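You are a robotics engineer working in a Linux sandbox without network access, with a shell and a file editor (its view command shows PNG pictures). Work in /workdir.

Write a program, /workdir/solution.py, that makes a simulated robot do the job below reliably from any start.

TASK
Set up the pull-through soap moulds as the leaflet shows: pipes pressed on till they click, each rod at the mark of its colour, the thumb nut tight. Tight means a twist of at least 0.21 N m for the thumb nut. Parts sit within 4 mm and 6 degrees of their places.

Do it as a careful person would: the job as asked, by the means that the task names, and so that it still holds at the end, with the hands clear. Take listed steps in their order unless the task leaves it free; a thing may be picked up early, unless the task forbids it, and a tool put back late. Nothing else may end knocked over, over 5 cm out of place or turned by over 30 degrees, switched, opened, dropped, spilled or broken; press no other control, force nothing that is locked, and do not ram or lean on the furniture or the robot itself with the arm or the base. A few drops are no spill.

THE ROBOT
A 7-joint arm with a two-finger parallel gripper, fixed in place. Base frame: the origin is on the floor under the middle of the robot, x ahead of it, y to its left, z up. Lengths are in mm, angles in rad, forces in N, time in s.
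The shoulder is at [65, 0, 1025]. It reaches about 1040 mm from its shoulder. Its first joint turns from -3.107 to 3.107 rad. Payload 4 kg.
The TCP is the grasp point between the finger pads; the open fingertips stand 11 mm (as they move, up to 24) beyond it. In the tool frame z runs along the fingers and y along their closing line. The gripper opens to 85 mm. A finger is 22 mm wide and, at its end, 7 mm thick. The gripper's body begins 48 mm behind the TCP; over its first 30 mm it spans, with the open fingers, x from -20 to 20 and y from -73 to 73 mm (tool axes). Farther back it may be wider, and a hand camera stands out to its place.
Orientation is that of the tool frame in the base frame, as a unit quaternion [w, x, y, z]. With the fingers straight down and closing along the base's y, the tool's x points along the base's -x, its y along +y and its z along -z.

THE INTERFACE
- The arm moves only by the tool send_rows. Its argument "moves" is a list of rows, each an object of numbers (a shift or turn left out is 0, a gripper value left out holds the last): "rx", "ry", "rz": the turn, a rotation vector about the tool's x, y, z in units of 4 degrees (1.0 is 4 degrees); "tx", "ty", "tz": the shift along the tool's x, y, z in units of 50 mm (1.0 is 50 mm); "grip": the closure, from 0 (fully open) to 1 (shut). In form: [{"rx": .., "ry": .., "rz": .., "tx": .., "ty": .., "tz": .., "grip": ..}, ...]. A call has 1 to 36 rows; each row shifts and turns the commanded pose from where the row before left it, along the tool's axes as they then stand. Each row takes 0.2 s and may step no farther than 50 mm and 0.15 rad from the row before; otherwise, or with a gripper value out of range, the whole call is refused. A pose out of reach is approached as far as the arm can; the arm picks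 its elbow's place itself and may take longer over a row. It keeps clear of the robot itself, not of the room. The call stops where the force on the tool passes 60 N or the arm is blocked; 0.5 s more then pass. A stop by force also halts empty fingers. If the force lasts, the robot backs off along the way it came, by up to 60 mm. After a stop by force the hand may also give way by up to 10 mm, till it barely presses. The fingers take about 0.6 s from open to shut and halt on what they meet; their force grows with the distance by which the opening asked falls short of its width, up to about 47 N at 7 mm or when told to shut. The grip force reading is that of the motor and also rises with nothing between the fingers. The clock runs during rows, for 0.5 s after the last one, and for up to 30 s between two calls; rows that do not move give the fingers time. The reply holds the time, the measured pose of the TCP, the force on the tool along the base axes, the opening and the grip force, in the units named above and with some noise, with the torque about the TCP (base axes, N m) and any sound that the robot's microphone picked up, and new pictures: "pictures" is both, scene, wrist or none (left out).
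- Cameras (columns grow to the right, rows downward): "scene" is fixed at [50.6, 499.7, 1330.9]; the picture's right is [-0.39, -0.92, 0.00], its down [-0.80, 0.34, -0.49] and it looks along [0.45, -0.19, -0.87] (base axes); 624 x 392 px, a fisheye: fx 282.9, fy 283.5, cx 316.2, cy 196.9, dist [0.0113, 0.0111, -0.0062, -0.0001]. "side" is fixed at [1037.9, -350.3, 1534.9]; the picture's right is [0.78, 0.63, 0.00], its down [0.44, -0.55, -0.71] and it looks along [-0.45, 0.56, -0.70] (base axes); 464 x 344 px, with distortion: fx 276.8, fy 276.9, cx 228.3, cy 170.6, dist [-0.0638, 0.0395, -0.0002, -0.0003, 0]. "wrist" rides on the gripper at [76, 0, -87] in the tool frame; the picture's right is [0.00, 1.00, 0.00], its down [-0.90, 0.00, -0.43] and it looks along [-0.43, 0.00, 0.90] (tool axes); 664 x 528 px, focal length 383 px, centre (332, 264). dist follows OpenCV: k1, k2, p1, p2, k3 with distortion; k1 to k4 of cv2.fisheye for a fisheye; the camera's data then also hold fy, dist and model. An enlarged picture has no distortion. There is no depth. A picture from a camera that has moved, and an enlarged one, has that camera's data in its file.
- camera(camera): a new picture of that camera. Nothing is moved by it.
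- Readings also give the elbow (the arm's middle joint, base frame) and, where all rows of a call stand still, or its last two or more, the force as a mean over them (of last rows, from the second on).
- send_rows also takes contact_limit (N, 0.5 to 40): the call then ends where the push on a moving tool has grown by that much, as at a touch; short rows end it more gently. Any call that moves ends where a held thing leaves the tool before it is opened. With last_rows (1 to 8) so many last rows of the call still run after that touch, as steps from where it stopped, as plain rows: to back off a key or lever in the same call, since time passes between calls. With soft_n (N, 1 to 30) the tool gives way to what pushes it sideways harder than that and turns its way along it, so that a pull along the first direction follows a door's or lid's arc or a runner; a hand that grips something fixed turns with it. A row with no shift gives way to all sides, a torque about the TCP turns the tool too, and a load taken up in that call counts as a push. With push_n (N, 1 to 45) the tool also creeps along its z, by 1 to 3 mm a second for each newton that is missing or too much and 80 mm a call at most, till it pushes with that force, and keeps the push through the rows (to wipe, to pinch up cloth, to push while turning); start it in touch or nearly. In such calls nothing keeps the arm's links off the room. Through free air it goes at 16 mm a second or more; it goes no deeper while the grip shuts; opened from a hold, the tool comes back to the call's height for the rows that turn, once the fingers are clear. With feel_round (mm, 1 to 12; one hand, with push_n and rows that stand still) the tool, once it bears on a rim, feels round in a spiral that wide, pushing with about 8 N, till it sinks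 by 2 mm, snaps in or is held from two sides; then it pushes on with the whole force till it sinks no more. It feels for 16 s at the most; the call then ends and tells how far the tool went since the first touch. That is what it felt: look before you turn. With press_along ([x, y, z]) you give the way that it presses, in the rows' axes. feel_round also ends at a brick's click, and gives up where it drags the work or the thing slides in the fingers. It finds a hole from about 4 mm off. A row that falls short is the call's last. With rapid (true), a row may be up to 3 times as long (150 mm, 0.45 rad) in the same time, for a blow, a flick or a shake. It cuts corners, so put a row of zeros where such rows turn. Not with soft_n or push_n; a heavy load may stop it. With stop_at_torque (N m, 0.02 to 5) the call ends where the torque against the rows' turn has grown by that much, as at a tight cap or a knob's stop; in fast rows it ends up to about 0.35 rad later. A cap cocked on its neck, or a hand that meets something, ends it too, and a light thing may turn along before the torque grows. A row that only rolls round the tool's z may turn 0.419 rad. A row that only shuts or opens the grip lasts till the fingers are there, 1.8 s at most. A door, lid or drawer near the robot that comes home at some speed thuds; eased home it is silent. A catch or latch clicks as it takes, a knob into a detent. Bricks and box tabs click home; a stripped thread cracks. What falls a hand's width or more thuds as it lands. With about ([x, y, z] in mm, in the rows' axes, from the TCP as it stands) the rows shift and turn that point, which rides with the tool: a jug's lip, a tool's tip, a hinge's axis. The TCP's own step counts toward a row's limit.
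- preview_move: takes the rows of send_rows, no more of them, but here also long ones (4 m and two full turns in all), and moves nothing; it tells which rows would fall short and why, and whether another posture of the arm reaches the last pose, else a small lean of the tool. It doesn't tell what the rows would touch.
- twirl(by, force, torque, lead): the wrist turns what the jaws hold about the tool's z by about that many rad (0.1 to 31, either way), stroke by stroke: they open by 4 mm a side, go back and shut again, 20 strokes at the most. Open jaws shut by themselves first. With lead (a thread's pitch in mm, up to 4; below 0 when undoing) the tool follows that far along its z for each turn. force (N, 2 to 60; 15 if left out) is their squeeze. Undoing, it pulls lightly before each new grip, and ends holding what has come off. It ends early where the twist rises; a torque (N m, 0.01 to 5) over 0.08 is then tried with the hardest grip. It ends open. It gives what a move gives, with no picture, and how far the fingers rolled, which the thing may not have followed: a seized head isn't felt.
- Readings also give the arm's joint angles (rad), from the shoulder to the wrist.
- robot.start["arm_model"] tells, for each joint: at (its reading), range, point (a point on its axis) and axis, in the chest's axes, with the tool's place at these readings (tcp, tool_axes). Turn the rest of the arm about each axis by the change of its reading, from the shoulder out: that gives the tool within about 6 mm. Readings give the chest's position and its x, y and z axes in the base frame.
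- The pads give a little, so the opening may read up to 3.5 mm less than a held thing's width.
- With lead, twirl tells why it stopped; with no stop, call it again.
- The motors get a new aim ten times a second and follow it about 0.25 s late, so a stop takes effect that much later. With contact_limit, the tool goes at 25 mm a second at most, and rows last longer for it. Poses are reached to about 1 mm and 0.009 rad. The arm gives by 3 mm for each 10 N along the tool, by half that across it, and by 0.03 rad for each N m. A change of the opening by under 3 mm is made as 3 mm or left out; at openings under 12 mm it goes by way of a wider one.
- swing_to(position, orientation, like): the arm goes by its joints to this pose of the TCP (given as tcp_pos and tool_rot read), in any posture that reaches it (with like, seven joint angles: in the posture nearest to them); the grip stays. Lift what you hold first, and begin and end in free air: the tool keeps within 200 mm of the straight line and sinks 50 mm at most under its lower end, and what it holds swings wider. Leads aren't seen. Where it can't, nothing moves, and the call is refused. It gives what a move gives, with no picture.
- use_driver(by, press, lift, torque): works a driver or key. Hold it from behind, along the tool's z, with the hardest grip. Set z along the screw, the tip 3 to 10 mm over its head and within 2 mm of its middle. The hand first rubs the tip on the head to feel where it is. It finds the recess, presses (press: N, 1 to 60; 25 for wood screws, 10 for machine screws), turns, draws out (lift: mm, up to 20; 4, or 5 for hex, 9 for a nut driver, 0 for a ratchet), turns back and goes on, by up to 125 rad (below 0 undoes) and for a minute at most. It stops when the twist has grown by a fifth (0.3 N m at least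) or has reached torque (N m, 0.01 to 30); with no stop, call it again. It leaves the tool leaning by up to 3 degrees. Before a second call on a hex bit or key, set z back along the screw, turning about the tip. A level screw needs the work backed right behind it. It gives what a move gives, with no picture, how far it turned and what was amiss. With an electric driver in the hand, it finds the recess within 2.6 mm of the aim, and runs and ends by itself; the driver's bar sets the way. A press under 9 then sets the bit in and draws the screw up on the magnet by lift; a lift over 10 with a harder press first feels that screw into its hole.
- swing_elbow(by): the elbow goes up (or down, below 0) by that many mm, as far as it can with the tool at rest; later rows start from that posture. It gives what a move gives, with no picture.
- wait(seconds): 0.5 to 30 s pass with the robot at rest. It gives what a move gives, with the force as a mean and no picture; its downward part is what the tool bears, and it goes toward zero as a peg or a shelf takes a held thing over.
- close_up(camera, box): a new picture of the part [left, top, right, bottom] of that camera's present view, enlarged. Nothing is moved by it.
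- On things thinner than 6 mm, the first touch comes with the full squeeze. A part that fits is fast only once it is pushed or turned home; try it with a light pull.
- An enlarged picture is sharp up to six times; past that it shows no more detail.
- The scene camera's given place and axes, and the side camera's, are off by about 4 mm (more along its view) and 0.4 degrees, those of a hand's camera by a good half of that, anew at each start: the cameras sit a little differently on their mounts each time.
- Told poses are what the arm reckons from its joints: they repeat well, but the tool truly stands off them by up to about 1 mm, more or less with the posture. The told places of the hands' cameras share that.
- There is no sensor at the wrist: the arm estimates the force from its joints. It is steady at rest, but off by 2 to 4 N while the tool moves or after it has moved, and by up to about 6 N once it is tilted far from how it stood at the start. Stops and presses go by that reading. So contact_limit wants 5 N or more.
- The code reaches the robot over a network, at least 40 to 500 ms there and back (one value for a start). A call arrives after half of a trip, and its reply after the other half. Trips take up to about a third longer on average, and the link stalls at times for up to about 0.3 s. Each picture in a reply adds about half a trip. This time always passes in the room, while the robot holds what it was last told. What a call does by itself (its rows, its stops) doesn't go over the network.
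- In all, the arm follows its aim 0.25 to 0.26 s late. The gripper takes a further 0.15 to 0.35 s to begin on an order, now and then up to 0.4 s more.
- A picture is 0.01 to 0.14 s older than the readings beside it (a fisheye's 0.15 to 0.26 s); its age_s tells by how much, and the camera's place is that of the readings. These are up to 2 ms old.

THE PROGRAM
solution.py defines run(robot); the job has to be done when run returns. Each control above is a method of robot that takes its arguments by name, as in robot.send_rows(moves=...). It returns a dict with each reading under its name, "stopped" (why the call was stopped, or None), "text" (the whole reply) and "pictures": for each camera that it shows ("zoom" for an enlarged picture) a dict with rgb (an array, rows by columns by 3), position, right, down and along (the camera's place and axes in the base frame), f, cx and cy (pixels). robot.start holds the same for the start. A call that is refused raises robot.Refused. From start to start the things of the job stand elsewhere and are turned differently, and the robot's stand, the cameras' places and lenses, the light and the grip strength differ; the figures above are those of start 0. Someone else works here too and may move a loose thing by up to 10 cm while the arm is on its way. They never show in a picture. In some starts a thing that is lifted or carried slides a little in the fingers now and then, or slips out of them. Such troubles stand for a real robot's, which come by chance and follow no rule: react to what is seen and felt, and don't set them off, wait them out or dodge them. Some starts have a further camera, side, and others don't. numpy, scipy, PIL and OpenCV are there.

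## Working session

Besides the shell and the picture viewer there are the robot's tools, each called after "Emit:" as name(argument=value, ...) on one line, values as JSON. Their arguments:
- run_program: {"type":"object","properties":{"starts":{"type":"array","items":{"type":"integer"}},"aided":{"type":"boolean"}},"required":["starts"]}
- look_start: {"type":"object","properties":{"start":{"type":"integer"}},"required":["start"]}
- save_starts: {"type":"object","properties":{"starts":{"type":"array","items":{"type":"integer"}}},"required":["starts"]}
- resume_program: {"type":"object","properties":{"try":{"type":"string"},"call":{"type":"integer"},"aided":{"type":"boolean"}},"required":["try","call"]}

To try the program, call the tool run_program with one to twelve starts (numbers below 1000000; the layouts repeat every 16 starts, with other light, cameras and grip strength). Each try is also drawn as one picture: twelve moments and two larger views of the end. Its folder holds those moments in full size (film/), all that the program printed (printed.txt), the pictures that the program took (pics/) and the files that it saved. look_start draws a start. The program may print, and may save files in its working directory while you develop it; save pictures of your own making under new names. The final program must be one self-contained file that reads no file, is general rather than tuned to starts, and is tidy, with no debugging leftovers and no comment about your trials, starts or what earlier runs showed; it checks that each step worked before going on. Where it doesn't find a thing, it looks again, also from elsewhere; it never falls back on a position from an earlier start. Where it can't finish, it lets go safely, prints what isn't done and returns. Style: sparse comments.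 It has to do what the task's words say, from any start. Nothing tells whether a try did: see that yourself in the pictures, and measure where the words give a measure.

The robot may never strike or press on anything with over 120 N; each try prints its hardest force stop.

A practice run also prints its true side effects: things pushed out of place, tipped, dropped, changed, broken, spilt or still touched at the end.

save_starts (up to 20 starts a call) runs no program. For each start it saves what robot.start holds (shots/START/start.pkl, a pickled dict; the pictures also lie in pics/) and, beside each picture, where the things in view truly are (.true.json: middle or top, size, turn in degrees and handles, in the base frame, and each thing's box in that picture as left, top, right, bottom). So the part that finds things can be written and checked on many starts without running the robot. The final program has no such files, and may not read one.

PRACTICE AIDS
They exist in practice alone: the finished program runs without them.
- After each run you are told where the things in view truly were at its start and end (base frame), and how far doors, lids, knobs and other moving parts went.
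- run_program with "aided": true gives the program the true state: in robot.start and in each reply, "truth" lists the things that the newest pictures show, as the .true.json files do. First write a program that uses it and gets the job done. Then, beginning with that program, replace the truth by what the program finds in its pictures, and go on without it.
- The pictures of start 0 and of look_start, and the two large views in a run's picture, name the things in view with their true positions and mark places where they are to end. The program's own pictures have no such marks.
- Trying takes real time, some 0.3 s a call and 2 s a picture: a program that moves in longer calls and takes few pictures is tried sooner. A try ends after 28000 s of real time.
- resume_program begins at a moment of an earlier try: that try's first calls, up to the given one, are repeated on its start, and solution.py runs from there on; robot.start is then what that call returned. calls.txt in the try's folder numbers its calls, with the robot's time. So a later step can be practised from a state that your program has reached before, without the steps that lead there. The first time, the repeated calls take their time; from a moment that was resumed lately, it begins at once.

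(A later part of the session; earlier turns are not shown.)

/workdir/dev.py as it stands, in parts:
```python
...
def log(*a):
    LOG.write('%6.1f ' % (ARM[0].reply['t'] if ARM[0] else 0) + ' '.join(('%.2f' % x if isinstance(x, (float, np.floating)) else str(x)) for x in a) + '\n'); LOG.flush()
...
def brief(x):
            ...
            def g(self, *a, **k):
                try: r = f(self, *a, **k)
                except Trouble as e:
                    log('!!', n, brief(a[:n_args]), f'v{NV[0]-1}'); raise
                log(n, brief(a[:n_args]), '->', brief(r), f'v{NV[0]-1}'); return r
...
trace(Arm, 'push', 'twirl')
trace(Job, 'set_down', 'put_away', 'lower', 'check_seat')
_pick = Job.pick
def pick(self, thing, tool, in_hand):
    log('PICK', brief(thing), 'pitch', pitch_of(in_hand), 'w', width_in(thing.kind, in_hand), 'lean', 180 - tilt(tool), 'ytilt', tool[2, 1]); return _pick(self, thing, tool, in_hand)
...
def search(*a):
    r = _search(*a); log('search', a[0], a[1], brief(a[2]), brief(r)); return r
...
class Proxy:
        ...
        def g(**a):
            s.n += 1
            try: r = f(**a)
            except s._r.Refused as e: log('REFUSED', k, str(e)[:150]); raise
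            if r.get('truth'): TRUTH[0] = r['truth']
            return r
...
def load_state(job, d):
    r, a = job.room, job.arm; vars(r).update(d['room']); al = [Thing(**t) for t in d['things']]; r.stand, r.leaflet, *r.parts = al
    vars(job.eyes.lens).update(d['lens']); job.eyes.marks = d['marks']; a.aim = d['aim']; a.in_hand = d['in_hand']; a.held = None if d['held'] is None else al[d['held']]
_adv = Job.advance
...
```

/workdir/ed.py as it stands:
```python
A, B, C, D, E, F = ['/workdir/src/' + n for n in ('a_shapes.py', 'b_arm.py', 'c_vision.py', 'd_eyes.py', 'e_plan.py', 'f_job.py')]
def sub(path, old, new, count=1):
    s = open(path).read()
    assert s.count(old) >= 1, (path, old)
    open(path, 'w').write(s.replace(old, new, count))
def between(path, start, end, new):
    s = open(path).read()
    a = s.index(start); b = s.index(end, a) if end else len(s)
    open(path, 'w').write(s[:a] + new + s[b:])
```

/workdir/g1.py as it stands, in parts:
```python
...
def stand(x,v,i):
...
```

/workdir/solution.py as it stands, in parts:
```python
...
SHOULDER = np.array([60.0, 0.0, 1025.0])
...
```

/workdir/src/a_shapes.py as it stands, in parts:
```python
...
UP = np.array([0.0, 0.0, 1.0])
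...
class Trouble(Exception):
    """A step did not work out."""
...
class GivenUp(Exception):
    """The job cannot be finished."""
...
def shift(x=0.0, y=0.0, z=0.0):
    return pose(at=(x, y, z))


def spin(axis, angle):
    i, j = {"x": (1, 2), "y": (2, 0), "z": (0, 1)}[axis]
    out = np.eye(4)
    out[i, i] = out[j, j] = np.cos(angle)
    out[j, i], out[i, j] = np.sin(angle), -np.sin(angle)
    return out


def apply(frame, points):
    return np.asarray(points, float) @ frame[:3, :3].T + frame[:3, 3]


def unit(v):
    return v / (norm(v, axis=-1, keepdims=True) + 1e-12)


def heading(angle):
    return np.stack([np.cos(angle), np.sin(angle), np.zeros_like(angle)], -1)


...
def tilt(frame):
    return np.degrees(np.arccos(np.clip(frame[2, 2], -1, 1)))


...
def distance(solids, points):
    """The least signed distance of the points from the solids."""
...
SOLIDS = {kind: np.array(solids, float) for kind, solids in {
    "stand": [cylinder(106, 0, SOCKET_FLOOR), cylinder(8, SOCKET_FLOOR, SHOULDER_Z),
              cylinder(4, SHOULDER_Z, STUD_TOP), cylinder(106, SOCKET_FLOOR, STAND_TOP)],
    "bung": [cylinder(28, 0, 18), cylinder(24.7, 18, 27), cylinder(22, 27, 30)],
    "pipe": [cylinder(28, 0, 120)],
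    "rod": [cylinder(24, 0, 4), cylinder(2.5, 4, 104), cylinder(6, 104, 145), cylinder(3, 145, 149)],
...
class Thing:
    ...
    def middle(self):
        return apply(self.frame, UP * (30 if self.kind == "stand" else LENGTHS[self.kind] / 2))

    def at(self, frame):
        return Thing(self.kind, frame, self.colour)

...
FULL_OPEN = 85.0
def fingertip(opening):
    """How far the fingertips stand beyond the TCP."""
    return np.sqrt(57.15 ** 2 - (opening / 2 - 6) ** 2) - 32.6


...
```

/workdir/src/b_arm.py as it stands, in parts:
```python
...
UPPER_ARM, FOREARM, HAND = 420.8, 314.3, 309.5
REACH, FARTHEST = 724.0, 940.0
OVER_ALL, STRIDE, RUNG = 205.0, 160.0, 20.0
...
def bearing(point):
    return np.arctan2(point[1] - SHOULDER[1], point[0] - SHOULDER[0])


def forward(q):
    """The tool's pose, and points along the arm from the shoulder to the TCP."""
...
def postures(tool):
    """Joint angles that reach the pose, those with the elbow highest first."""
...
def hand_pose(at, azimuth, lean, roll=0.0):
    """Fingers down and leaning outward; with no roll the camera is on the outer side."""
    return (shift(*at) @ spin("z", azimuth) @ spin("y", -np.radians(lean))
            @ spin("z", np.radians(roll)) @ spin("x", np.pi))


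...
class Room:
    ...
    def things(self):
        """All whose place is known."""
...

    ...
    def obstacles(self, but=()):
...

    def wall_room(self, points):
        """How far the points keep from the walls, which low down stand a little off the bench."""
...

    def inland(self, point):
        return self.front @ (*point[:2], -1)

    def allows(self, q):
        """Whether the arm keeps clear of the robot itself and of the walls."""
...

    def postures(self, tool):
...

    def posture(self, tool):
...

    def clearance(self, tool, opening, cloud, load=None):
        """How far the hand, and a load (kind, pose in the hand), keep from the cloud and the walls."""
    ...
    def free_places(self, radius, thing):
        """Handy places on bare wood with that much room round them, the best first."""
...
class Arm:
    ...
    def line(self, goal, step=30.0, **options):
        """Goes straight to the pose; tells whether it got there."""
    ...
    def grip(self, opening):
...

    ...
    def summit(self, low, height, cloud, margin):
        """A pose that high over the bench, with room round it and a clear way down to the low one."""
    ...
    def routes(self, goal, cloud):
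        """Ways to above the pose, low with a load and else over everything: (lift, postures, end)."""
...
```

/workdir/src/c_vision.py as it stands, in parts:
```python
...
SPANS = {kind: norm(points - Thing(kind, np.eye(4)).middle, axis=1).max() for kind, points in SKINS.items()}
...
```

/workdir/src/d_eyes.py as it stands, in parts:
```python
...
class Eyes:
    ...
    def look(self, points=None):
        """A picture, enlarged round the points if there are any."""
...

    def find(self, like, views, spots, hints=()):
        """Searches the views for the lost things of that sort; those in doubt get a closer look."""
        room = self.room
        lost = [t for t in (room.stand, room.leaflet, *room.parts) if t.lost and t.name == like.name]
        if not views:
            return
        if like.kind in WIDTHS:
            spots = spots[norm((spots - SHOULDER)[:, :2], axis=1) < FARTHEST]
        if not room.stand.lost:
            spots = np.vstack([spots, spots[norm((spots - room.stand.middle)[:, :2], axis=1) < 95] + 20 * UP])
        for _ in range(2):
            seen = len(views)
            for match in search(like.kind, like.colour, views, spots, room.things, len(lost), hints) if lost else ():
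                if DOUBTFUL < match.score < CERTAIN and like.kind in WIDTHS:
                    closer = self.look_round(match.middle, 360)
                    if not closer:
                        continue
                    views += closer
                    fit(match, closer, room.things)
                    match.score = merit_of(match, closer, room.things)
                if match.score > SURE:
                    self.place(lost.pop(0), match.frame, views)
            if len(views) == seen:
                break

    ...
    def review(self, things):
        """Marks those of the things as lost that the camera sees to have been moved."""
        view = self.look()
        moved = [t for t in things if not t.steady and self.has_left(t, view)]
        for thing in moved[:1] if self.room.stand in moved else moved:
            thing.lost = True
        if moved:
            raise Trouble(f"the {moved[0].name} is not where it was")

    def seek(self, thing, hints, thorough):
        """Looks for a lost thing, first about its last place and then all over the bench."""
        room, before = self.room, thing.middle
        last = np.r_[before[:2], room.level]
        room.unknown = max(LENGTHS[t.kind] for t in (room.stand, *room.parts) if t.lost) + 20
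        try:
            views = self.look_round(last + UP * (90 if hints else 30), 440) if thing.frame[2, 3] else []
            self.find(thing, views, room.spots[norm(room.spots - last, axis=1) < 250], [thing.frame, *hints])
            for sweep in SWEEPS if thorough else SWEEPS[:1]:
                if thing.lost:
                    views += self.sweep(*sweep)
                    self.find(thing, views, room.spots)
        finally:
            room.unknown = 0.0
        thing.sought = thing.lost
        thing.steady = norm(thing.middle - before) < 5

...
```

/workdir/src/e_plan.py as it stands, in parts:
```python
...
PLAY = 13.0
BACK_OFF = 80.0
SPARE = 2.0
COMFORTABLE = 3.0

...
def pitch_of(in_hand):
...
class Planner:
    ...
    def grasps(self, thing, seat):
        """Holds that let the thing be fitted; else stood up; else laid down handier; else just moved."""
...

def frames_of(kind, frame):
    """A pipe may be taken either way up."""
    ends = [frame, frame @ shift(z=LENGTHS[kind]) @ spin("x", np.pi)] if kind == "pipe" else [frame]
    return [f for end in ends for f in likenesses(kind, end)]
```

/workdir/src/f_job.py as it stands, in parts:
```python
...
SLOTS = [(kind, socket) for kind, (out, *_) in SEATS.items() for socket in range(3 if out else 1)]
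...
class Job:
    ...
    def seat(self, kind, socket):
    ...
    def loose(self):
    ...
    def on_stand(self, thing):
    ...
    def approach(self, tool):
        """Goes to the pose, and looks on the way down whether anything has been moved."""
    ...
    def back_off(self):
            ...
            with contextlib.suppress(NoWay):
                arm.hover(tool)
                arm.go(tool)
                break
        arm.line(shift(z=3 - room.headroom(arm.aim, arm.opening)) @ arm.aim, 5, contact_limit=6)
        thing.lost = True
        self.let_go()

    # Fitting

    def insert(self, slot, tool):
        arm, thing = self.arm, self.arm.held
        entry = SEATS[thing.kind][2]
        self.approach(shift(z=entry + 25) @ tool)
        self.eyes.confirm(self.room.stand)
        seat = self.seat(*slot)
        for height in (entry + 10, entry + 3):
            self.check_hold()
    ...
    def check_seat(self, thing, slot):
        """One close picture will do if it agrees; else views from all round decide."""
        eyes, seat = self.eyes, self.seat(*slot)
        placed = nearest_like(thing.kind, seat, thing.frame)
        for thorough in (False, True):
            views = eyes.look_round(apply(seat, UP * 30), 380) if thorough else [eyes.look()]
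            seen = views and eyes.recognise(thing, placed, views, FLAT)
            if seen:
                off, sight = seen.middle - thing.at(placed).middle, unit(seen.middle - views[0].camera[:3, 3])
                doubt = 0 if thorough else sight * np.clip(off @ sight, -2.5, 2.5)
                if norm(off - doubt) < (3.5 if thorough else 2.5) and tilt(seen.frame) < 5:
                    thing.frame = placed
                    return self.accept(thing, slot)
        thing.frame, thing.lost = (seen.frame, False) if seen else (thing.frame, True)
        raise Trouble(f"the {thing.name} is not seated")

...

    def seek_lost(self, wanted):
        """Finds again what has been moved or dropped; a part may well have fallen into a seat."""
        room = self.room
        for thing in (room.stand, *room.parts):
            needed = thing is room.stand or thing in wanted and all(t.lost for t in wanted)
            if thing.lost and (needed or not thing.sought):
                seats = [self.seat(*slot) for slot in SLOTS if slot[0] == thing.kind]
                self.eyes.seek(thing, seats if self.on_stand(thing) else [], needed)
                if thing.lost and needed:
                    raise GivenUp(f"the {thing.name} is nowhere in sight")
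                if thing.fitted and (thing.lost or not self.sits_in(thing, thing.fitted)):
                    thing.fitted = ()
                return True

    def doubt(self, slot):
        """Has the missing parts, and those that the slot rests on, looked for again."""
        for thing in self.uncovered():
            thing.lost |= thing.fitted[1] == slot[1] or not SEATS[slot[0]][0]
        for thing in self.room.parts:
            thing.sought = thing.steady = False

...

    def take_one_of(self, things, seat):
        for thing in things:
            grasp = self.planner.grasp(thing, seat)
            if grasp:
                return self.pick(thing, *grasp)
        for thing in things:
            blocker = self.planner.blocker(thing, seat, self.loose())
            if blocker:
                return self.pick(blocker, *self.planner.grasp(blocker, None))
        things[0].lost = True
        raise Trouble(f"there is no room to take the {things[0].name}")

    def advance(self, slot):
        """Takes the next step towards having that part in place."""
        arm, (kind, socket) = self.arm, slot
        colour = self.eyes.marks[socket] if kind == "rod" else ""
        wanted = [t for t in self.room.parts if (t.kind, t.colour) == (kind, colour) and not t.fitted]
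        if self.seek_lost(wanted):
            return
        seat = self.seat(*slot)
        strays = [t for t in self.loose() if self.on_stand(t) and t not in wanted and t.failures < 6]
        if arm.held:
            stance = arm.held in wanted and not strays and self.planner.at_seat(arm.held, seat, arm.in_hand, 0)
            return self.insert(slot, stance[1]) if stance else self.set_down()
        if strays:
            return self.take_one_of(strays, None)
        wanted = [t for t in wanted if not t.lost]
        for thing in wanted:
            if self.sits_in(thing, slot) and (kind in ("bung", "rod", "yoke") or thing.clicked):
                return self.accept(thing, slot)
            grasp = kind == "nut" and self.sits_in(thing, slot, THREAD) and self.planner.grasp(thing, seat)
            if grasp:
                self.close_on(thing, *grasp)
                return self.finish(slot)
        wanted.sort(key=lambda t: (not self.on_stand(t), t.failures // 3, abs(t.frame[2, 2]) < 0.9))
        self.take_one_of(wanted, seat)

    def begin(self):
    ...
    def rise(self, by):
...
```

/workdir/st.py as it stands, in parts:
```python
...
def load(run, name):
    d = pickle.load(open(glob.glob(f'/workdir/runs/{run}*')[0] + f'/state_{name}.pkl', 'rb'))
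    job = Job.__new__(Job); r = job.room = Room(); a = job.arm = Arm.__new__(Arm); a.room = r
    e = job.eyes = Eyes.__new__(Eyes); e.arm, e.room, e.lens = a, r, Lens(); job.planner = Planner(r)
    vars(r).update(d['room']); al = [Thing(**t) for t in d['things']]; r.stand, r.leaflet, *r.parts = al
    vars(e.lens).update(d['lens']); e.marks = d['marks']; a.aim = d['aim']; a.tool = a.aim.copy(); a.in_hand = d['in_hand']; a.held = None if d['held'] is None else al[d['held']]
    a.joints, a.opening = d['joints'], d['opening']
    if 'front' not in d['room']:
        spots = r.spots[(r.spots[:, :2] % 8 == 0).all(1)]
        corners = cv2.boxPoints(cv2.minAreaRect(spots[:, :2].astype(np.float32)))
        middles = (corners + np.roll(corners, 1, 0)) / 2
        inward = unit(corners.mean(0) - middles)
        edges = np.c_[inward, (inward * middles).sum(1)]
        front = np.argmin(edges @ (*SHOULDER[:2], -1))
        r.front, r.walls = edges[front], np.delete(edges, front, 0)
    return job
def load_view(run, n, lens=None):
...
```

```bash
cd /workdir; python3 - <<'E'
from ed import *
sub(D, 'def find(self, like, views, spots, hints=()):', 'def find(self, like, views, spots, hints=(), propped=False):')
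sub(D, '''        if not views:
            return
''', '''        if not views:
            return
''')
sub(D, '''            for match in search(like.kind, like.colour, views, spots, room.things, len(lost), hints) if lost else ():
''', '''            matches = lost and search(like.kind, like.colour, views, spots, room.things, len(lost), hints, propped)
            for match in list(matches):
''')
sub(D, '''            self.find(thing, views, room.spots[norm(room.spots - last, axis=1) < 250], [thing.frame, *hints])
''', '''            near = room.spots[norm(room.spots - last, axis=1) < 250]
            self.find(thing, views, near, [thing.frame, *hints])
''')
sub(D, '''                    self.find(thing, views, room.spots)
        finally:''', '''                    self.find(thing, views, room.spots)
                    self.find(thing, views, near, propped=True)
        finally:''')
sub(D, '            for match in list(matches):\n', '            for match in matches:\n')
sub(D, '''        for thing in moved[:1] if self.room.stand in moved else moved:
            thing.lost = True
''', '''        for thing in moved[:1] if self.room.stand in moved else moved:
            thing.lost = True
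            self.room.stand.lost |= bool(thing.fitted)
''')
sub(B, 'REACH, FARTHEST = 724.0, 940.0', 'REACH, FARTHEST = 724.0, 990.0')

sub(E, '''

def frames_of(kind, frame):''', '''
    def drag(self, thing):
        """For a low thing that can't be gripped: the shut fingers' pose on its top, and the way to free wood."""
        room, cloud, top = self.room, self.room.obstacles(but=[thing]), thing.cloud()[:, 2].max()
        places = room.free_places(SPANS[thing.kind], thing)
        if thing.kind in ("rod", "yoke") or top > room.level + 80 or not places:
            return None
        rolls = abs(thing.frame[2, 2]) < 0.5
        across = np.arctan2(thing.frame[0, 2], -thing.frame[1, 2])
        ways = heading(across + np.radians(np.arange(0, 360, 90 if rolls else 45)))
        gains = ways @ unit(places[0] - thing.middle) * np.resize((1, 0.4 if rolls else 1), len(ways))
        for way in ways[np.argsort(-gains)[:(gains > 0).sum()]]:
            moved = thing.at(shift(*35 * way) @ thing.frame)
            if (distance(SOLIDS[thing.kind], apply(inv(moved.frame), cloud)) < 1
                    or room.wall_room(moved.cloud()) < 10 or room.inland(moved.middle) < 70):
                continue
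            spot = np.r_[(thing.middle - 14 * rolls * way)[:2], top + 5]
            for lean, turn, roll in itertools.product(range(0, 76, 15), (0, 30, -30, 60, -60), (0, 180, 90, -90)):
                tool = hand_pose(spot, bearing(spot) + np.radians(turn), lean, roll) @ shift(z=-fingertip(0))
                path = [shift(*far * way + up * UP) @ tool for far in (0, DRAG / 2, DRAG) for up in (-6, 40)]
                if all(room.posture(t) is not None and room.clearance(t, 0, cloud) > 5 for t in path):
                    return tool, way


def frames_of(kind, frame):''')
sub(E, 'BACK_OFF = 80.0\n', 'BACK_OFF = 80.0\nDRAG = 70.0\n')

sub(F, '''    # Fitting
''', '''    def drag(self, thing, tool, way):
        """Rolls or slides the thing a little way under the shut fingertips."""
        arm = self.arm
        thing.failures += 1
        arm.grip(0)
        self.approach(shift(z=30) @ tool)
        if not arm.line(shift(z=-12) @ tool, 3, contact_limit=6):
            arm.line(shift(z=-2.5) @ arm.aim)
            arm.line(shift(*DRAG * way) @ arm.aim, 5, contact_limit=25)
        thing.lost = True
        self.rise(50)
        arm.grip(FULL_OPEN)

    # Fitting
''')
between(F, '    def seek_lost(self', '    def doubt(', '''    def seek_lost(self, wanted):
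        """Finds again what has been moved or dropped; a part may well have fallen into a seat."""
        room = self.room
        for thing in (room.stand, *room.parts):
            if thing.lost and thing.fitted:
                slot, thing.fitted, thing.steady = thing.fitted, (), True
                self.check_seat(thing, slot)
                return True
            needed = thing is room.stand or thing in wanted and all(t.lost for t in wanted)
            if thing.lost and (needed or not thing.sought):
                seats = [self.seat(*slot) for slot in SLOTS if slot[0] == thing.kind]
                self.eyes.seek(thing, seats if self.on_stand(thing) else [], needed)
                if thing.lost and needed:
                    raise GivenUp(f"the {thing.name} is nowhere in sight")
                return True

''')
sub(F, '''                    thing.frame = placed
                    return self.accept''', '''                    thing.frame, thing.lost = placed, False
                    return self.accept''')
between(F, '    def take_one_of(self', '    def advance(', '''    def take_one_of(self, things, seat):
        """Takes one of the things, or else makes room for that."""
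        planner = self.planner
        for thing in things:
            grasp = (thing.failures % 6 < 5 or self.on_stand(thing)) and planner.grasp(thing, seat)
            if grasp:
                return self.pick(thing, *grasp)
        for thing in things:
            blocker = thing.failures < 5 and planner.blocker(thing, seat, self.loose())
            if blocker:
                return self.pick(blocker, *planner.grasp(blocker, None))
            drag = not self.on_stand(thing) and planner.drag(thing)
            if drag:
                return self.drag(thing, *drag)
        things[0].lost = True
        things[0].failures += 1
        raise Trouble(f"there is no room to take the {things[0].name}")

''')
E
sed -i "s/trace(Job, 'set_down', 'put_away', 'lower', 'check_seat')/trace(Job, 'set_down', 'put_away', 'lower', 'check_seat', 'drag')/" dev.py
cat > w3.py <<'E'
from st import *
import time
j = load('030_start127', sys.argv[1]); r = j.room
def show(t, label):
    t0 = time.process_time(); g = j.planner.grasp(t, None); t1 = time.process_time(); d = None if g else j.planner.drag(t)
    print(label, t.middle[:2].round(), 'grasp', g and (round(pitch_of(g[1])), round(180 - tilt(g[0]))), 'drag', d and (round(180 - tilt(d[0])), d[1][:2].round(1)), 'cpu %.1f %.1f' % (t1 - t0, time.process_time() - t1), flush=True)
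p = next(t for t in r.parts if t.kind == 'pipe' and not t.fitted); p.lost = False
print(p.middle, p.frame[:3, 2], r.walls, r.front, r.leaflet.frame[:3,3])
show(p, 'as it lay')
def lay(x, y, az): p.frame = shift(x, y, r.level + 28) @ spin('z', np.radians(az)) @ spin('y', np.pi / 2) @ shift(z=-60)
for y in (563, 540, 520, 500): 
    for x in (320, 460, 600, 750): lay(x, y, 0); show(p, 'end')
for x in (935, 900, 860, 820, 780):
    for y in (300, 400): lay(x, y, 90); show(p, 'back')
E
grep "== ('pipe', 2)" runs/030_start127/log.txt | head -20
```

```text
 975.5 == ('pipe', 2) call 467 real 1323 cpu 145
 975.5 == ('pipe', 2) call 467 real 1329 cpu 151
1000.7 == ('pipe', 2) call 473 real 1346 cpu 154
1028.2 == ('pipe', 2) call 485 real 1368 cpu 156
1047.7 == ('pipe', 2) call 494 real 1384 cpu 158
1047.7 == ('pipe', 2) call 494 real 1389 cpu 164
1073.1 == ('pipe', 2) call 500 real 1409 cpu 167
1073.1 == ('pipe', 2) call 500 real 1415 cpu 172
1099.0 == ('pipe', 2) call 506 real 1436 cpu 175
1099.0 == ('pipe', 2) call 506 real 1441 cpu 181
1125.0 == ('pipe', 2) call 512 real 1463 cpu 184
1125.0 == ('pipe', 2) call 512 real 1469 cpu 189
1272.5 == ('pipe', 2) call 580 real 1617 cpu 204
1272.5 == ('pipe', 2) call 580 real 1623 cpu 210
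1299.4 == ('pipe', 2) call 587 real 1645 cpu 213
1299.4 == ('pipe', 2) call 587 real 1651 cpu 219
1326.1 == ('pipe', 2) call 593 real 1671 cpu 222
1326.1 == ('pipe', 2) call 593 real 1676 cpu 227
1352.0 == ('pipe', 2) call 599 real 1696 cpu 230
1352.0 == ('pipe', 2) call 599 real 1702 cpu 236
```

```bash
cd /workdir; python3 w3.py 494
```

```text
[458.78 563.6  768.56] [ 0.99 -0.1  -0.01] [[   0.    1. -736.]
 [  -1.    0. -960.]
 [   0.   -1. -584.]] [  1.   0. 248.] [ 720.71 -135.84  734.89]
as it lay [459. 564.] grasp None drag None cpu 1.4 0.2
end [320. 563.] grasp None drag (30, array([ 1., -0.])) cpu 1.8 0.3
end [460. 563.] grasp None drag (30, array([-1.,  0.])) cpu 1.4 0.3
end [600. 563.] grasp None drag (30, array([-1.,  0.])) cpu 0.7 0.2
end [750. 563.] grasp None drag (45, array([-1.,  0.])) cpu 0.2 0.0
end [320. 540.] grasp (90, 30) drag None cpu 2.0 0.0
end [460. 540.] grasp (90, 30) drag None cpu 1.6 0.0
end [600. 540.] grasp (90, 30) drag None cpu 0.9 0.0
end [750. 540.] grasp (75, 33) drag None cpu 0.3 0.0
end [320. 520.] grasp (70, 28) drag None cpu 0.3 0.0
end [460. 520.] grasp (90, 20) drag None cpu 0.3 0.0
end [600. 520.] grasp (70, 28) drag None cpu 0.2 0.0
end [750. 520.] grasp (70, 28) drag None cpu 0.2 0.0
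end [320. 500.] grasp (45, 45) drag None cpu 0.1 0.0
end [460. 500.] grasp (45, 45) drag None cpu 0.1 0.0
end [600. 500.] grasp (45, 45) drag None cpu 0.1 0.0
end [750. 500.] grasp (45, 45) drag None cpu 0.1 0.0
back [935. 300.] grasp None drag (75, array([-1.,  0.])) cpu 0.1 0.0
back [935. 400.] grasp None drag (75, array([-1.,  0.])) cpu 0.0 0.0
back [900. 300.] grasp (75, 33) drag None cpu 0.2 0.0
back [900. 400.] grasp None drag (45, array([-1.,  0.])) cpu 0.1 0.0
back [860. 300.] grasp (70, 28) drag None cpu 0.1 0.0
back [860. 400.] grasp (75, 33) drag None cpu 0.2 0.0
back [820. 300.] grasp (70, 28) drag None cpu 0.1 0.0
back [820. 400.] grasp (70, 28) drag None cpu 0.1 0.0
back [780. 300.] grasp (55, 36) drag None cpu 0.1 0.0
back [780. 400.] grasp (45, 46) drag None cpu 0.1 0.0
```

```bash
cd /workdir; python3 - <<'E'
from ed import *
sub(E, '''                path = [shift(*far * way + up * UP) @ tool for far in (0, DRAG / 2, DRAG) for up in (-6, 40)]
''', '''                path = [shift(*far * way - 6 * UP) @ tool for far in (0, DRAG / 2, DRAG)]
                path += [t @ shift(z=-BACK_OFF) for t in (shift(z=8) @ tool, path[-1])]
''')
between(F, '    def drag(self', '    # Fitting', '''    def drag(self, thing, tool, way):
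        """Rolls or slides the thing a little way under the shut fingertips."""
        arm, over = self.arm, shift(z=8) @ tool
        thing.failures += 1
        arm.grip(0)
        self.approach(over @ shift(z=-BACK_OFF))
        if arm.line(over, 5, contact_limit=7) and not arm.line(shift(z=-12) @ tool, 2, contact_limit=6):
            arm.line(shift(z=-2.5) @ arm.aim)
            arm.line(shift(*DRAG * way) @ arm.aim, 5, contact_limit=25)
            self.rise(12)
        thing.lost = True
        self.back_off()
        arm.grip(FULL_OPEN)

''')
sub(E, "for t in (shift(z=8) @ tool, path[-1])]", "for t in (shift(z=8) @ tool, shift(*DRAG * way) @ tool)]")
E
python3 w3.py 494 | grep -v "drag None"; python3 w3.py 494 | grep "None drag None"
```

```text
[458.78 563.6  768.56] [ 0.99 -0.1  -0.01] [[   0.    1. -736.]
 [  -1.    0. -960.]
 [   0.   -1. -584.]] [  1.   0. 248.] [ 720.71 -135.84  734.89]
as it lay [459. 564.] grasp None drag (30, array([-0.1, -1. ])) cpu 1.3 0.1
end [320. 563.] grasp None drag (30, array([-0., -1.])) cpu 1.7 0.1
end [460. 563.] grasp None drag (30, array([-0., -1.])) cpu 1.4 0.1
end [600. 563.] grasp None drag (45, array([-0., -1.])) cpu 0.8 0.1
end [750. 563.] grasp None drag (45, array([-1.,  0.])) cpu 0.2 0.0
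back [935. 300.] grasp None drag (45, array([-1.,  0.])) cpu 0.1 0.0
back [935. 400.] grasp None drag (60, array([-1.,  0.])) cpu 0.0 0.0
back [900. 400.] grasp None drag (45, array([-1.,  0.])) cpu 0.1 0.0
```

```bash
cd /workdir; python3 - <<'E'
s=open('dev.py').read()
s=s.replace("    vars(job.eyes.lens).update(d['lens']);", '''    if 'front' not in d['room']:
        spots = r.spots[(r.spots[:, :2] % 8 == 0).all(1)]
        corners = cv2.boxPoints(cv2.minAreaRect(spots[:, :2].astype(np.float32)))
        middles = (corners + np.roll(corners, 1, 0)) / 2
        inward = unit(corners.mean(0) - middles)
        edges = np.c_[inward, (inward * middles).sum(1)]
        front = np.argmin(edges @ (*SHOULDER[:2], -1))
        r.front, r.walls = edges[front], np.delete(edges, front, 0)
    vars(job.eyes.lens).update(d['lens']);''')
open('dev.py','w').write(s)
E
cat mk.sh; cat > dev3.py <<'E'

def do(self):
    self.begin(); r = self.room; self.eyes.look()
    things = [next(t for t in r.parts if t.kind == 'pipe' and tilt(t.frame) > 80 and t.middle[0] > 500)] * 2 + [next(t for t in r.parts if t.kind == k) for k in ('bung', 'nut')]
    for t in things:
        before = t.middle; d = self.planner.drag(t); log('DRAG', brief(t), d and d[1], d and 180 - tilt(d[0]))
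        if not d: continue
        try: self.drag(t, *d)
        except Trouble as e: log(e)
        self.eyes.seek(t, [], True); print(t.name, 'way', d[1].round(2), 'lean', round(180 - tilt(d[0])), 'moved', (t.middle - before).round(), 'tilt', round(tilt(t.frame)))
Job.do = do
E
grep -m1 "==" runs/030_start125/log.txt; grep -m3 "place \[<pipe" runs/030_start125/log.txt
```

```text
#!/bin/bash
# mk.sh [extra files]: concatenates src/*.py and the extras into solution.py
cd /workdir; cat src/*.py "$@" > solution.py
  61.5 == ('bung', 0) call 28 real 259 cpu 71
  61.5 place [<pipe [649.2 355.2 769. ] t90.0 s0.00 err[-0.8  0.2  1. ] T90>] -> None v12
  61.5 place [<pipe [395.8 375.1 809.4] t0.2 s0.00 err[-0.2  0.1  1.4] T0>] -> None v12
  61.5 place [<pipe [325.5 280.2 777.6] t90.5 s0.00 err[-0.5  0.2  1.6] T90>] -> None v12
```

```bash
cd /workdir; echo "030_start125 28" > resume.txt; sh mk.sh dev.py dev3.py; python3 -c "import ast;ast.parse(open('solution.py').read())"
```

```text
(no output)
```

Emit:
resume_program(try="030_start125", call=28, aided=true)

```text
start 125: the program ran to its end; ended at 193 s after 59 calls; force stops 0; side effects: none; picture: runs/031_start125/film.png
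truly, at the start (base frame, mm): column stand middle [454.0, 16.0, 832.0], turned -167.0 degrees; pipe bung middle [371.0, 197.0, 759.0], turned 92.0 degrees; pipe bung middle [279.0, 486.0, 755.0], turned -108.0 degrees; pipe bung middle [273.0, 156.0, 755.0], turned -69.0 degrees; pink pull rod middle [476.0, -329.0, 822.0], turned 140.0 degrees; green pull rod middle [531.0, -152.0, 814.0], turned -93.0 degrees; brown pull rod middle [443.0, -446.0, 822.0], turned -4.0 degrees; three-armed yoke middle [346.0, -306.0, 764.0], turned -101.0 degrees; clear pipe middle [326.0, 280.0, 776.0], turned -169.0 degrees; clear pipe middle [396.0, 375.0, 808.0], turned -90.0 degrees; clear pipe middle [650.0, 355.0, 768.0], turned -150.0 degrees; thumb nut middle [350.0, -398.0, 758.0], turned -101.0 degrees; pull-through mould leaflet middle [762.0, 52.0, 873.0], turned -88.0 degrees; pipe board middle [396.0, 325.0, 744.0], turned -90.0 degrees
truly, at the end (base frame, mm): column stand middle [454.0, 16.0, 832.0], turned -167.0 degrees; pipe bung middle [372.0, 193.0, 755.0], turned 87.0 degrees; pipe bung middle [279.0, 486.0, 755.0], turned -108.0 degrees; pipe bung middle [273.0, 156.0, 755.0], turned -69.0 degrees; pink pull rod middle [476.0, -329.0, 822.0], turned 140.0 degrees; green pull rod middle [531.0, -152.0, 814.0], turned -93.0 degrees; brown pull rod middle [443.0, -446.0, 822.0], turned -4.0 degrees; three-armed yoke middle [346.0, -306.0, 764.0], turned -101.0 degrees; clear pipe middle [326.0, 280.0, 776.0], turned -169.0 degrees; clear pipe middle [396.0, 375.0, 808.0], turned -90.0 degrees; clear pipe middle [596.0, 394.0, 767.0], turned -131.0 degrees; thumb nut middle [350.0, -398.0, 758.0], turned -101.0 degrees
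pipe way [-0.8  0.7  0. ] lean 0 moved [-2. -3. -2.] tilt 90 | pipe way [-0.8  0.7  0. ] lean 0 moved [-52.  42.  -1.] tilt 90 | bung way [1.  0.1 0. ] lean 0 moved [ 2. -3. -6.] tilt 1 | Stopped: max() iterable argument is empty. Not done: bung, bung, bung, pipe, pipe, pipe, rod, rod, rod, yoke, nut
```

```bash
cd /workdir; cut -c1-200 runs/031_start125/log.txt | head -70
```

```text
  61.6    reply  {'1.99 times; it has an f, cx and cy of its own': ''} tcp [ 421.    93.2 1039.7] F [-1.8  0.1  1.1] w 85.10 
  61.6 DRAG <pipe [649.2 355.2 769. ] t90.0 s0.00 err[-0.8  0.2  1. ] T90> [-0.8  0.7  0. ] 0.00
  81.7 drag [<pipe LOST [649.2 355.2 769. ] t90.0 s0.00> [659.8 346.  826.3] [-0.8  0.7  0. ]] -> None v1
  98.0 search pipe  [v2 v3 v4] [<pipe [647.1 352.5 767.3] t89.8 s0.79 err[ 0.1  0.5 -0.7] T90>]
  98.0 place [<pipe [647.1 352.5 767.3] t89.8 s0.00 err[ 0.1  0.5 -0.7] T90>] -> None v4
  98.0 seek [<pipe [647.1 352.5 767.3] t89.8 s0.00 err[ 0.1  0.5 -0.7] T90>] -> None v4
  98.0 PRINT pipe way [-0.8  0.7  0. ] lean 0 moved [-2. -3. -2.] tilt 90
  98.0 DRAG <pipe [647.1 352.5 767.3] t89.8 s0.00 err[ 0.1  0.5 -0.7] T90> [-0.8  0.7  0. ] 0.00
 115.3    reply stopped in row 10: touch {} tcp [657.9 344.1 818.6] F [0.2 0.5 1. ] w 0.00 
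 124.3 drag [<pipe LOST [647.1 352.5 767.3] t89.8 s0.00> [657.6 343.3 824.8] [-0.8  0.7  0. ]] -> None v5
 139.9 search pipe  [v6 v7 v8] [<pipe [595.  394.3 766.6] t89.9 s0.78 err[-1.   0.3 -0.4] T90>]
 139.9 place [<pipe [595.  394.3 766.6] t89.9 s0.00 err[-1.   0.3 -0.4] T90>] -> None v8
 139.9 seek [<pipe [595.  394.3 766.6] t89.9 s0.00 err[-1.   0.3 -0.4] T90>] -> None v8
 139.9 PRINT pipe way [-0.8  0.7  0. ] lean 0 moved [-52.  42.  -1.] tilt 90
 139.9 DRAG <bung [370.5 196.9 760.2] t8.3 s0.00 err[-0.5 -0.1  1.2] T9> [1.  0.1 0. ] 0.00
 157.1    reply stopped in row 10: touch {} tcp [371.2 197.4 799.1] F [-0.9  0.2  1.2] w 0.00 
 166.1 drag [<bung LOST [370.5 196.9 760.2] t8.3 s0.00> [370.5 196.9 807.5] [1.  0.1 0. ]] -> None v9
 180.9 search bung  [v10 v11 v12] [<bung [372.2 193.8 754.1] t0.7 s0.77 err[ 0.2  0.8 -0.9] T0>]
 180.9 place [<bung [372.2 193.8 754.1] t0.7 s0.00 err[ 0.2  0.8 -0.9] T0>] -> None v12
 180.9 seek [<bung [372.2 193.8 754.1] t0.7 s0.00 err[ 0.2  0.8 -0.9] T0>] -> None v12
 180.9 PRINT bung way [1.  0.1 0. ] lean 0 moved [ 2. -3. -6.] tilt 1
 180.9 DRAG <nut [ 350.1 -398.   758.6] t1.8 s0.00 err[ 0.1 -0.   0.6] T0> [ 0. -1.  0.] 0.00
 188.4 !! drag [<nut [ 350.1 -398.   758.6] t1.8 s0.00 err[ 0.1 -0.   0.6] T0> [ 350.1 -398.   798.4] [ 0. -1.  0.]] v12
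 188.4 found no way for the arm
 188.4 PRINT Stopped: max() iterable argument is empty. Not done: bung, bung, bung, pipe, pipe, pipe, rod, rod, rod, yoke, nut
```

```bash
cd /workdir; grep -B3 -A1 "no way" runs/030_start125/log.txt | cut -c1-200 | head -50; grep -c REFUSED runs/030_*/log.txt; grep REFUSED runs/030_*/log.txt | head -5 | cut -c1-250
```

```text
 499.3 check_seat [<pipe [398.6  32.5 837.2] t0.0 s0.83 err[-0.4  0.5  1.2] T0> [pipe 1]] -> None v77
 499.3 == ('pipe', 2) call 289 real 772 cpu 99
 499.3 PICK <pipe [325.5 280.2 777.6] t90.5 s0.00 err[-0.5  0.2  2.6] T90> pitch 45.00 w 56.00 lean 44.48 ytilt -0.00
 501.2 PRINT found no way for the arm
 501.2 == ('pipe', 2) call 290 real 781 cpu 107
 501.2 PICK <pipe [325.5 280.2 777.6] t90.5 s0.00 err[-0.5  0.2  2.6] T90> pitch 45.00 w 56.00 lean 44.48 ytilt -0.00
 509.2 PRINT found no way for the arm
 509.2 == ('pipe', 2) call 291 real 793 cpu 114
 509.2 PICK <pipe [325.5 280.2 777.6] t90.5 s0.00 err[-0.5  0.2  2.6] T90> pitch 45.00 w 56.00 lean 44.48 ytilt 0.00
 517.4 PRINT found no way for the arm
 517.4 == ('pipe', 2) call 292 real 806 cpu 122
 517.4 PICK <pipe [325.5 280.2 777.6] t90.5 s0.00 err[-0.5  0.2  2.6] T90> pitch 45.00 w 56.00 lean 44.48 ytilt 0.00
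 526.2 PRINT found no way for the arm
 526.2 == ('pipe', 2) call 293 real 820 cpu 130
 526.2 PICK <pipe [325.5 280.2 777.6] t90.5 s0.00 err[-0.5  0.2  2.6] T90> pitch 55.00 w 56.00 lean 34.48 ytilt -0.00
 535.0 PRINT found no way for the arm
 535.0 == ('pipe', 2) call 294 real 836 cpu 138
 535.0 PICK <pipe [325.5 280.2 777.6] t90.5 s0.00 err[-0.5  0.2  2.6] T90> pitch 55.00 w 56.00 lean 34.48 ytilt -0.00
 544.3 PRINT found no way for the arm
 544.3 == ('pipe', 2) call 295 real 850 cpu 147
runs/030_start113/log.txt:0
runs/030_start116/log.txt:0
runs/030_start122/log.txt:0
runs/030_start123/log.txt:0
runs/030_start124/log.txt:0
runs/030_start125/log.txt:0
runs/030_start126/log.txt:0
runs/030_start127/log.txt:0
```

```bash
cd /workdir; cat > w4.py <<'E'
from st import *
j = load('030_start125', 28); r, a = j.room, j.arm
t = next(t for t in r.parts if t.kind == 'nut'); tool, way = j.planner.drag(t); a.opening = 0
goal = shift(z=8) @ tool @ shift(z=-BACK_OFF); cloud = r.obstacles()
print(goal, list(r.postures(goal))[:2], r.clearance(goal, 0, cloud))
for h in (205, 245, 295, 160, 110, 60, 20):
    s = a.summit(goal, h, cloud, 18); print(h, s is not None and (s[:3, 3], len(list(r.postures(s)))))
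print(next(a.routes(goal, cloud), None))
j = load('030_start125', 289); r, a = j.room, j.arm
t = next(t for t in r.parts if t.kind == 'pipe' and not t.fitted); a.opening = 85
for tool, h in itertools.islice(j.planner.grasps(t, j.seat('pipe', 2)), 5):
    goal = tool @ shift(z=-BACK_OFF); cloud = r.obstacles()
    print(goal[:3, 2], r.posture(goal), r.clearance(goal, 85, cloud), [a.summit(goal, h, cloud, 18) is not None for h in (205, 245, 295, 160, 110, 60, 20)], a.joints)
E
python3 w4.py
```

```text
[[   0.59   -0.81   -0.    350.13]
 [  -0.81   -0.59   -0.   -398.01]
 [   0.      0.     -1.    886.36]
 [   0.      0.      0.      1.  ]] [array([-0.94,  0.59,  0.  ,  1.59,  0.  ,  0.97, -0.  ]), array([-0.73,  0.61,  0.33,  1.59, -0.23,  0.98,  0.19])] 66.67645534612599
205 (array([ 350.13, -398.01,  970.39]), 9)
245 (array([ 350.13, -398.01, 1010.39]), 9)
295 (array([ 350.13, -398.01, 1060.39]), 9)
160 (array([ 350.13, -398.01,  925.39]), 9)
110 (array([ 350.13, -398.01,  886.36]), 9)
60 (array([ 350.13, -398.01,  886.36]), 9)
20 (array([ 350.13, -398.01,  886.36]), 9)
(array([[  -0.38,    0.93,    0.  ,  420.88],
       [   0.93,    0.38,    0.  ,   92.8 ],
       [   0.  ,    0.  ,   -1.  , 1040.41],
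       [   0.  ,    0.  ,    0.  ,    1.  ]]), [array([ 0.25,  0.17, -0.  ,  1.69,  0.01,  1.28,  1.7 ]), array([-0.94,  0.5 ,  0.  ,  1.45,  0.  ,  1.2 , -0.  ])], array([[   0.59,   -0.81,   -0.  ,  350.13],
       [  -0.81,   -0.59,   -0.  , -398.01],
       [   0.  ,    0.  ,   -1.  ,  970.39],
       [   0.  ,    0.  ,    0.  ,    1.  ]]))
[ 0.12 -0.69 -0.71] [1.22 1.05 0.   1.11 0.36 1.68 0.43] 49.82119695753233 [True, True, True, True, True, True, True] [ 2.16 -0.44  1.77  2.    0.48  1.09 -0.55]
[ 0.12 -0.69 -0.71] [ 1.22  1.05  0.    1.11  0.36  1.68 -2.71] 49.82119695753233 [True, True, True, True, True, True, True] [ 2.16 -0.44  1.77  2.    0.48  1.09 -0.55]
[ 0.1  -0.56 -0.82] [ 1.18  0.89 -0.    1.32  0.31  1.47  0.45] 50.55676237787467 [True, True, True, True, True, True, True] [ 2.16 -0.44  1.77  2.    0.48  1.09 -0.55]
[-0.1   0.57 -0.81] [ 0.06  0.5   0.    2.28 -1.03  0.74  2.59] 35.665608470773726 [True, True, True, True, True, True, True] [ 2.16 -0.44  1.77  2.    0.48  1.09 -0.55]
[ 0.12 -0.69 -0.71] [1.22 1.05 0.   1.11 0.36 1.68 0.43] 49.82119695753233 [True, True, True, True, True, True, True] [ 2.16 -0.44  1.77  2.    0.48  1.09 -0.55]
```

```bash
cd /workdir; tail -14 runs/031_start125/calls.txt; grep -E "^(t:|tcp_pos|tool_rot|joint angles|elbow)" runs/031_start125/replies.txt | tail -35 | paste - - - - - | cut -c1-220; cat > w4.py <<'E'
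from st import *
j = load('030_start125', 289); r, a = j.room, j.arm
t = next(t for t in r.parts if t.kind == 'pipe' and not t.fitted); a.opening = 85
tool, h = j.planner.grasp(t, j.seat('pipe', 2)); goal = tool @ shift(z=-BACK_OFF); cloud = r.obstacles()
print(a.aim, forward(a.joints)[0], r.allows(a.joints), r.posture(a.aim))
for h in (205, 245, 295, 160, 110, 60, 20):
    s = a.summit(a.aim, h, cloud, 18); print(h, s is not None and (s[:3, 3], list(r.postures(s))[:1]))
print(list(itertools.islice(a.routes(goal, cloud), 1)))
E
python3 w4.py; awk '$1>=440 && $1<=500' runs/030_start125/log.txt | cut -c1-160 | tail -22
```

```text
74 162.4 s send_rows
75 164.4 s send_rows
76 166.1 s send_rows
77 167.3 s send_rows
78 170.1 s swing_to
79 170.2 s camera
80 174.0 s swing_to
81 174.1 s camera
82 177.7 s swing_to
83 180.9 s swing_to
84 181.0 s camera
85 188.4 s send_rows
86 191.3 s send_rows
87 192.9 s send_rows
t: 170.1	tcp_pos: [466.5, 256.6, 1081.2]	tool_rot: [0.001, 0.96, 0.28, 0.0]	joint angles: [0.548, 0.408, -0.021, 1.225, 0.01, 1.506, -0.002]	elbow: [206.1, 83.1, 1411.1]
t: 174.0	tcp_pos: [195.3, 216.1, 1049.9]	tool_rot: [0.104, 0.538, 0.802, 0.237]	joint angles: [1.484, -0.408, -0.023, 2.279, 0.489, 1.0, 0.243]	elbow: [50.9, -166.9, 1411.0]
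t: 177.7	tcp_pos: [240.7, 112.6, 1018.9]	tool_rot: [-0.036, 0.952, 0.277, 0.123]	joint angles: [0.524, -0.405, -0.01, 2.276, -0.016, 1.014, 0.04]	elbow: [-81.0, -86.9, 1412.0]
t: 180.9	tcp_pos: [312.9, 28.2, 1049.1]	tool_rot: [-0.216, 0.884, -0.39, 0.143]	joint angles: [-0.398, -0.405, 0.019, 2.279, -0.501, 1.019, -0.201]	elbow: [-95.0, 59.0, 1412.0]
t: 188.4	tcp_pos: [312.8, 28.5, 1049.0]	tool_rot: [-0.214, 0.884, -0.389, 0.143]	joint angles: [-0.396, -0.405, 0.019, 2.281, -0.501, 1.019, -0.201]	elbow: [-95.0, 59.0, 1412.0]
t: 191.3	tcp_pos: [313.0, 28.8, 1129.2]	tool_rot: [-0.214, 0.884, -0.389, 0.143]	joint angles: [-0.408, -0.442, 0.009, 2.037, -0.445, 1.269, -0.339]	elbow: [-107.0, 67.1, 1404.9]
t: 192.9	tcp_pos: [313.4, 28.3, 1129.2]	tool_rot: [-0.214, 0.884, -0.389, 0.143]	joint angles: [-0.408, -0.44, 0.01, 2.037, -0.447, 1.269, -0.337]	elbow: [-107.0, 66.2, 1406.0]
[[  1.     0.06   0.   398.57]
 [  0.06  -1.     0.    31.89]
 [  0.    -0.    -1.   969.5 ]
 [  0.     0.     0.     1.  ]] [[  1.     0.06   0.   391.66]
 [  0.06  -1.     0.01  13.58]
 [  0.    -0.01  -1.   954.3 ]
 [  0.     0.     0.     1.  ]] True [ 0.09  0.17  0.    1.94 -0.    1.03 -0.04]
205 (array([398.57,  31.89, 969.5 ]), [array([ 0.09,  0.17,  0.  ,  1.94, -0.  ,  1.03, -0.04])])
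245 (array([398.57,  31.89, 997.63]), [array([ 0.09,  0.13,  0.  ,  1.88, -0.  ,  1.13, -0.04])])
295 (array([ 398.57,   31.89, 1047.63]), [array([ 0.09,  0.09,  0.  ,  1.76, -0.  ,  1.29, -0.04])])
160 (array([398.57,  31.89, 969.5 ]), [array([ 0.09,  0.17,  0.  ,  1.94, -0.  ,  1.03, -0.04])])
110 (array([398.57,  31.89, 969.5 ]), [array([ 0.09,  0.17,  0.  ,  1.94, -0.  ,  1.03, -0.04])])
60 (array([398.57,  31.89, 969.5 ]), [array([ 0.09,  0.17,  0.  ,  1.94, -0.  ,  1.03, -0.04])])
20 (array([398.57,  31.89, 969.5 ]), [array([ 0.09,  0.17,  0.  ,  1.94, -0.  ,  1.03, -0.04])])
[]
 444.5 place [<pipe [576.7 168.1 801.2] t0.0 s0.86 err[-1.3  0.1  1.2] T0>] -> None v69
 444.5 set_down [] -> None v69
 444.5 == ('pipe', 1) call 254 real 698 cpu 96
 444.5 PICK <pipe [576.7 168.1 801.2] t0.0 s0.86 err[-1.3  0.1  1.2] T0> pitch 0.00 w 56.00 lean 0.01 ytilt 0.00
 456.1 recognise [] -> <pipe [578.  168.6 801.2] t0.0 s0.83 err[0.  0.6 1.2] T0> v71
 456.1 place [<pipe [578.  168.6 801.2] t0.0 s0.86 err[0.  0.6 1.2] T0>] -> None v71
 465.5 in_fingers v72 <pipe [578.2 169.  832.1] t0.1 s0.84 err[0.2 1.  2.1] T0> d [-0.1 -0.1 -0.9] rot [-0.1 -0.2 -0. ] w 55.90
 465.5 == ('pipe', 1) call 266 real 717 cpu 98
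 479.5 recognise [] -> <stand [454.2  15.9 771.2] t0.0 s0.73 err[ 0.2 -0.1  0.7] T0> v74
 479.5 place [<stand [454.2  15.9 771.2] t0.0 s0.00 err[ 0.2 -0.1  0.7] T0>] -> None v74
 479.5 in_fingers v75 <pipe [398.3  32.3 874.4] t0.6 s0.84 err[1.3 0.3 2.4] T0> d [ 0.3 -0.1  0. ] rot [-0.1  0.3 -0. ] w 55.90
 482.3 in_fingers v76 <pipe [398.1  33.3 859.7] t0.4 s0.83 err[1.1 0.3 2.7] T0> d [-0.3  0.   0.2] rot [ 0.1 -0.1  0. ] w 55.90
 487.2 lower [[398.6  32.5 777.2] 3 1.00] -> 3.20 v76
 488.3    reply stopped in row 2: touch {} tcp [398.8  31.7 890.9] F [-0.8  1.   1.6] w 55.90 
 488.3 lower [[398.6  32.5 777.2] -4 4.00] -> 2.30 v76
 491.1 push [20] -> tcp [400.1  32.5 890.3] F [-2.7  0.7 19.2] v76
 494.8    reply  {'heard': 'snap'} tcp [399.6  32.3 889.5] F [-2.5  0.1 26.6] w 55.90 
 494.8 push [28] -> tcp [399.6  32.3 889.5] F [-2.5  0.1 26.6] v76
 499.3 recognise [] -> <pipe [399.6  32.4 839.1] t0.0 s0.82 err[0.6 0.4 3.1] T0> v77
 499.3 check_seat [<pipe [398.6  32.5 837.2] t0.0 s0.83 err[-0.4  0.5  1.2] T0> [pipe 1]] -> None v77
 499.3 == ('pipe', 2) call 289 real 772 cpu 99
 499.3 PICK <pipe [325.5 280.2 777.6] t90.5 s0.00 err[-0.5  0.2  2.6] T90> pitch 45.00 w 56.00 lean 44.48 ytilt -0.00
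```

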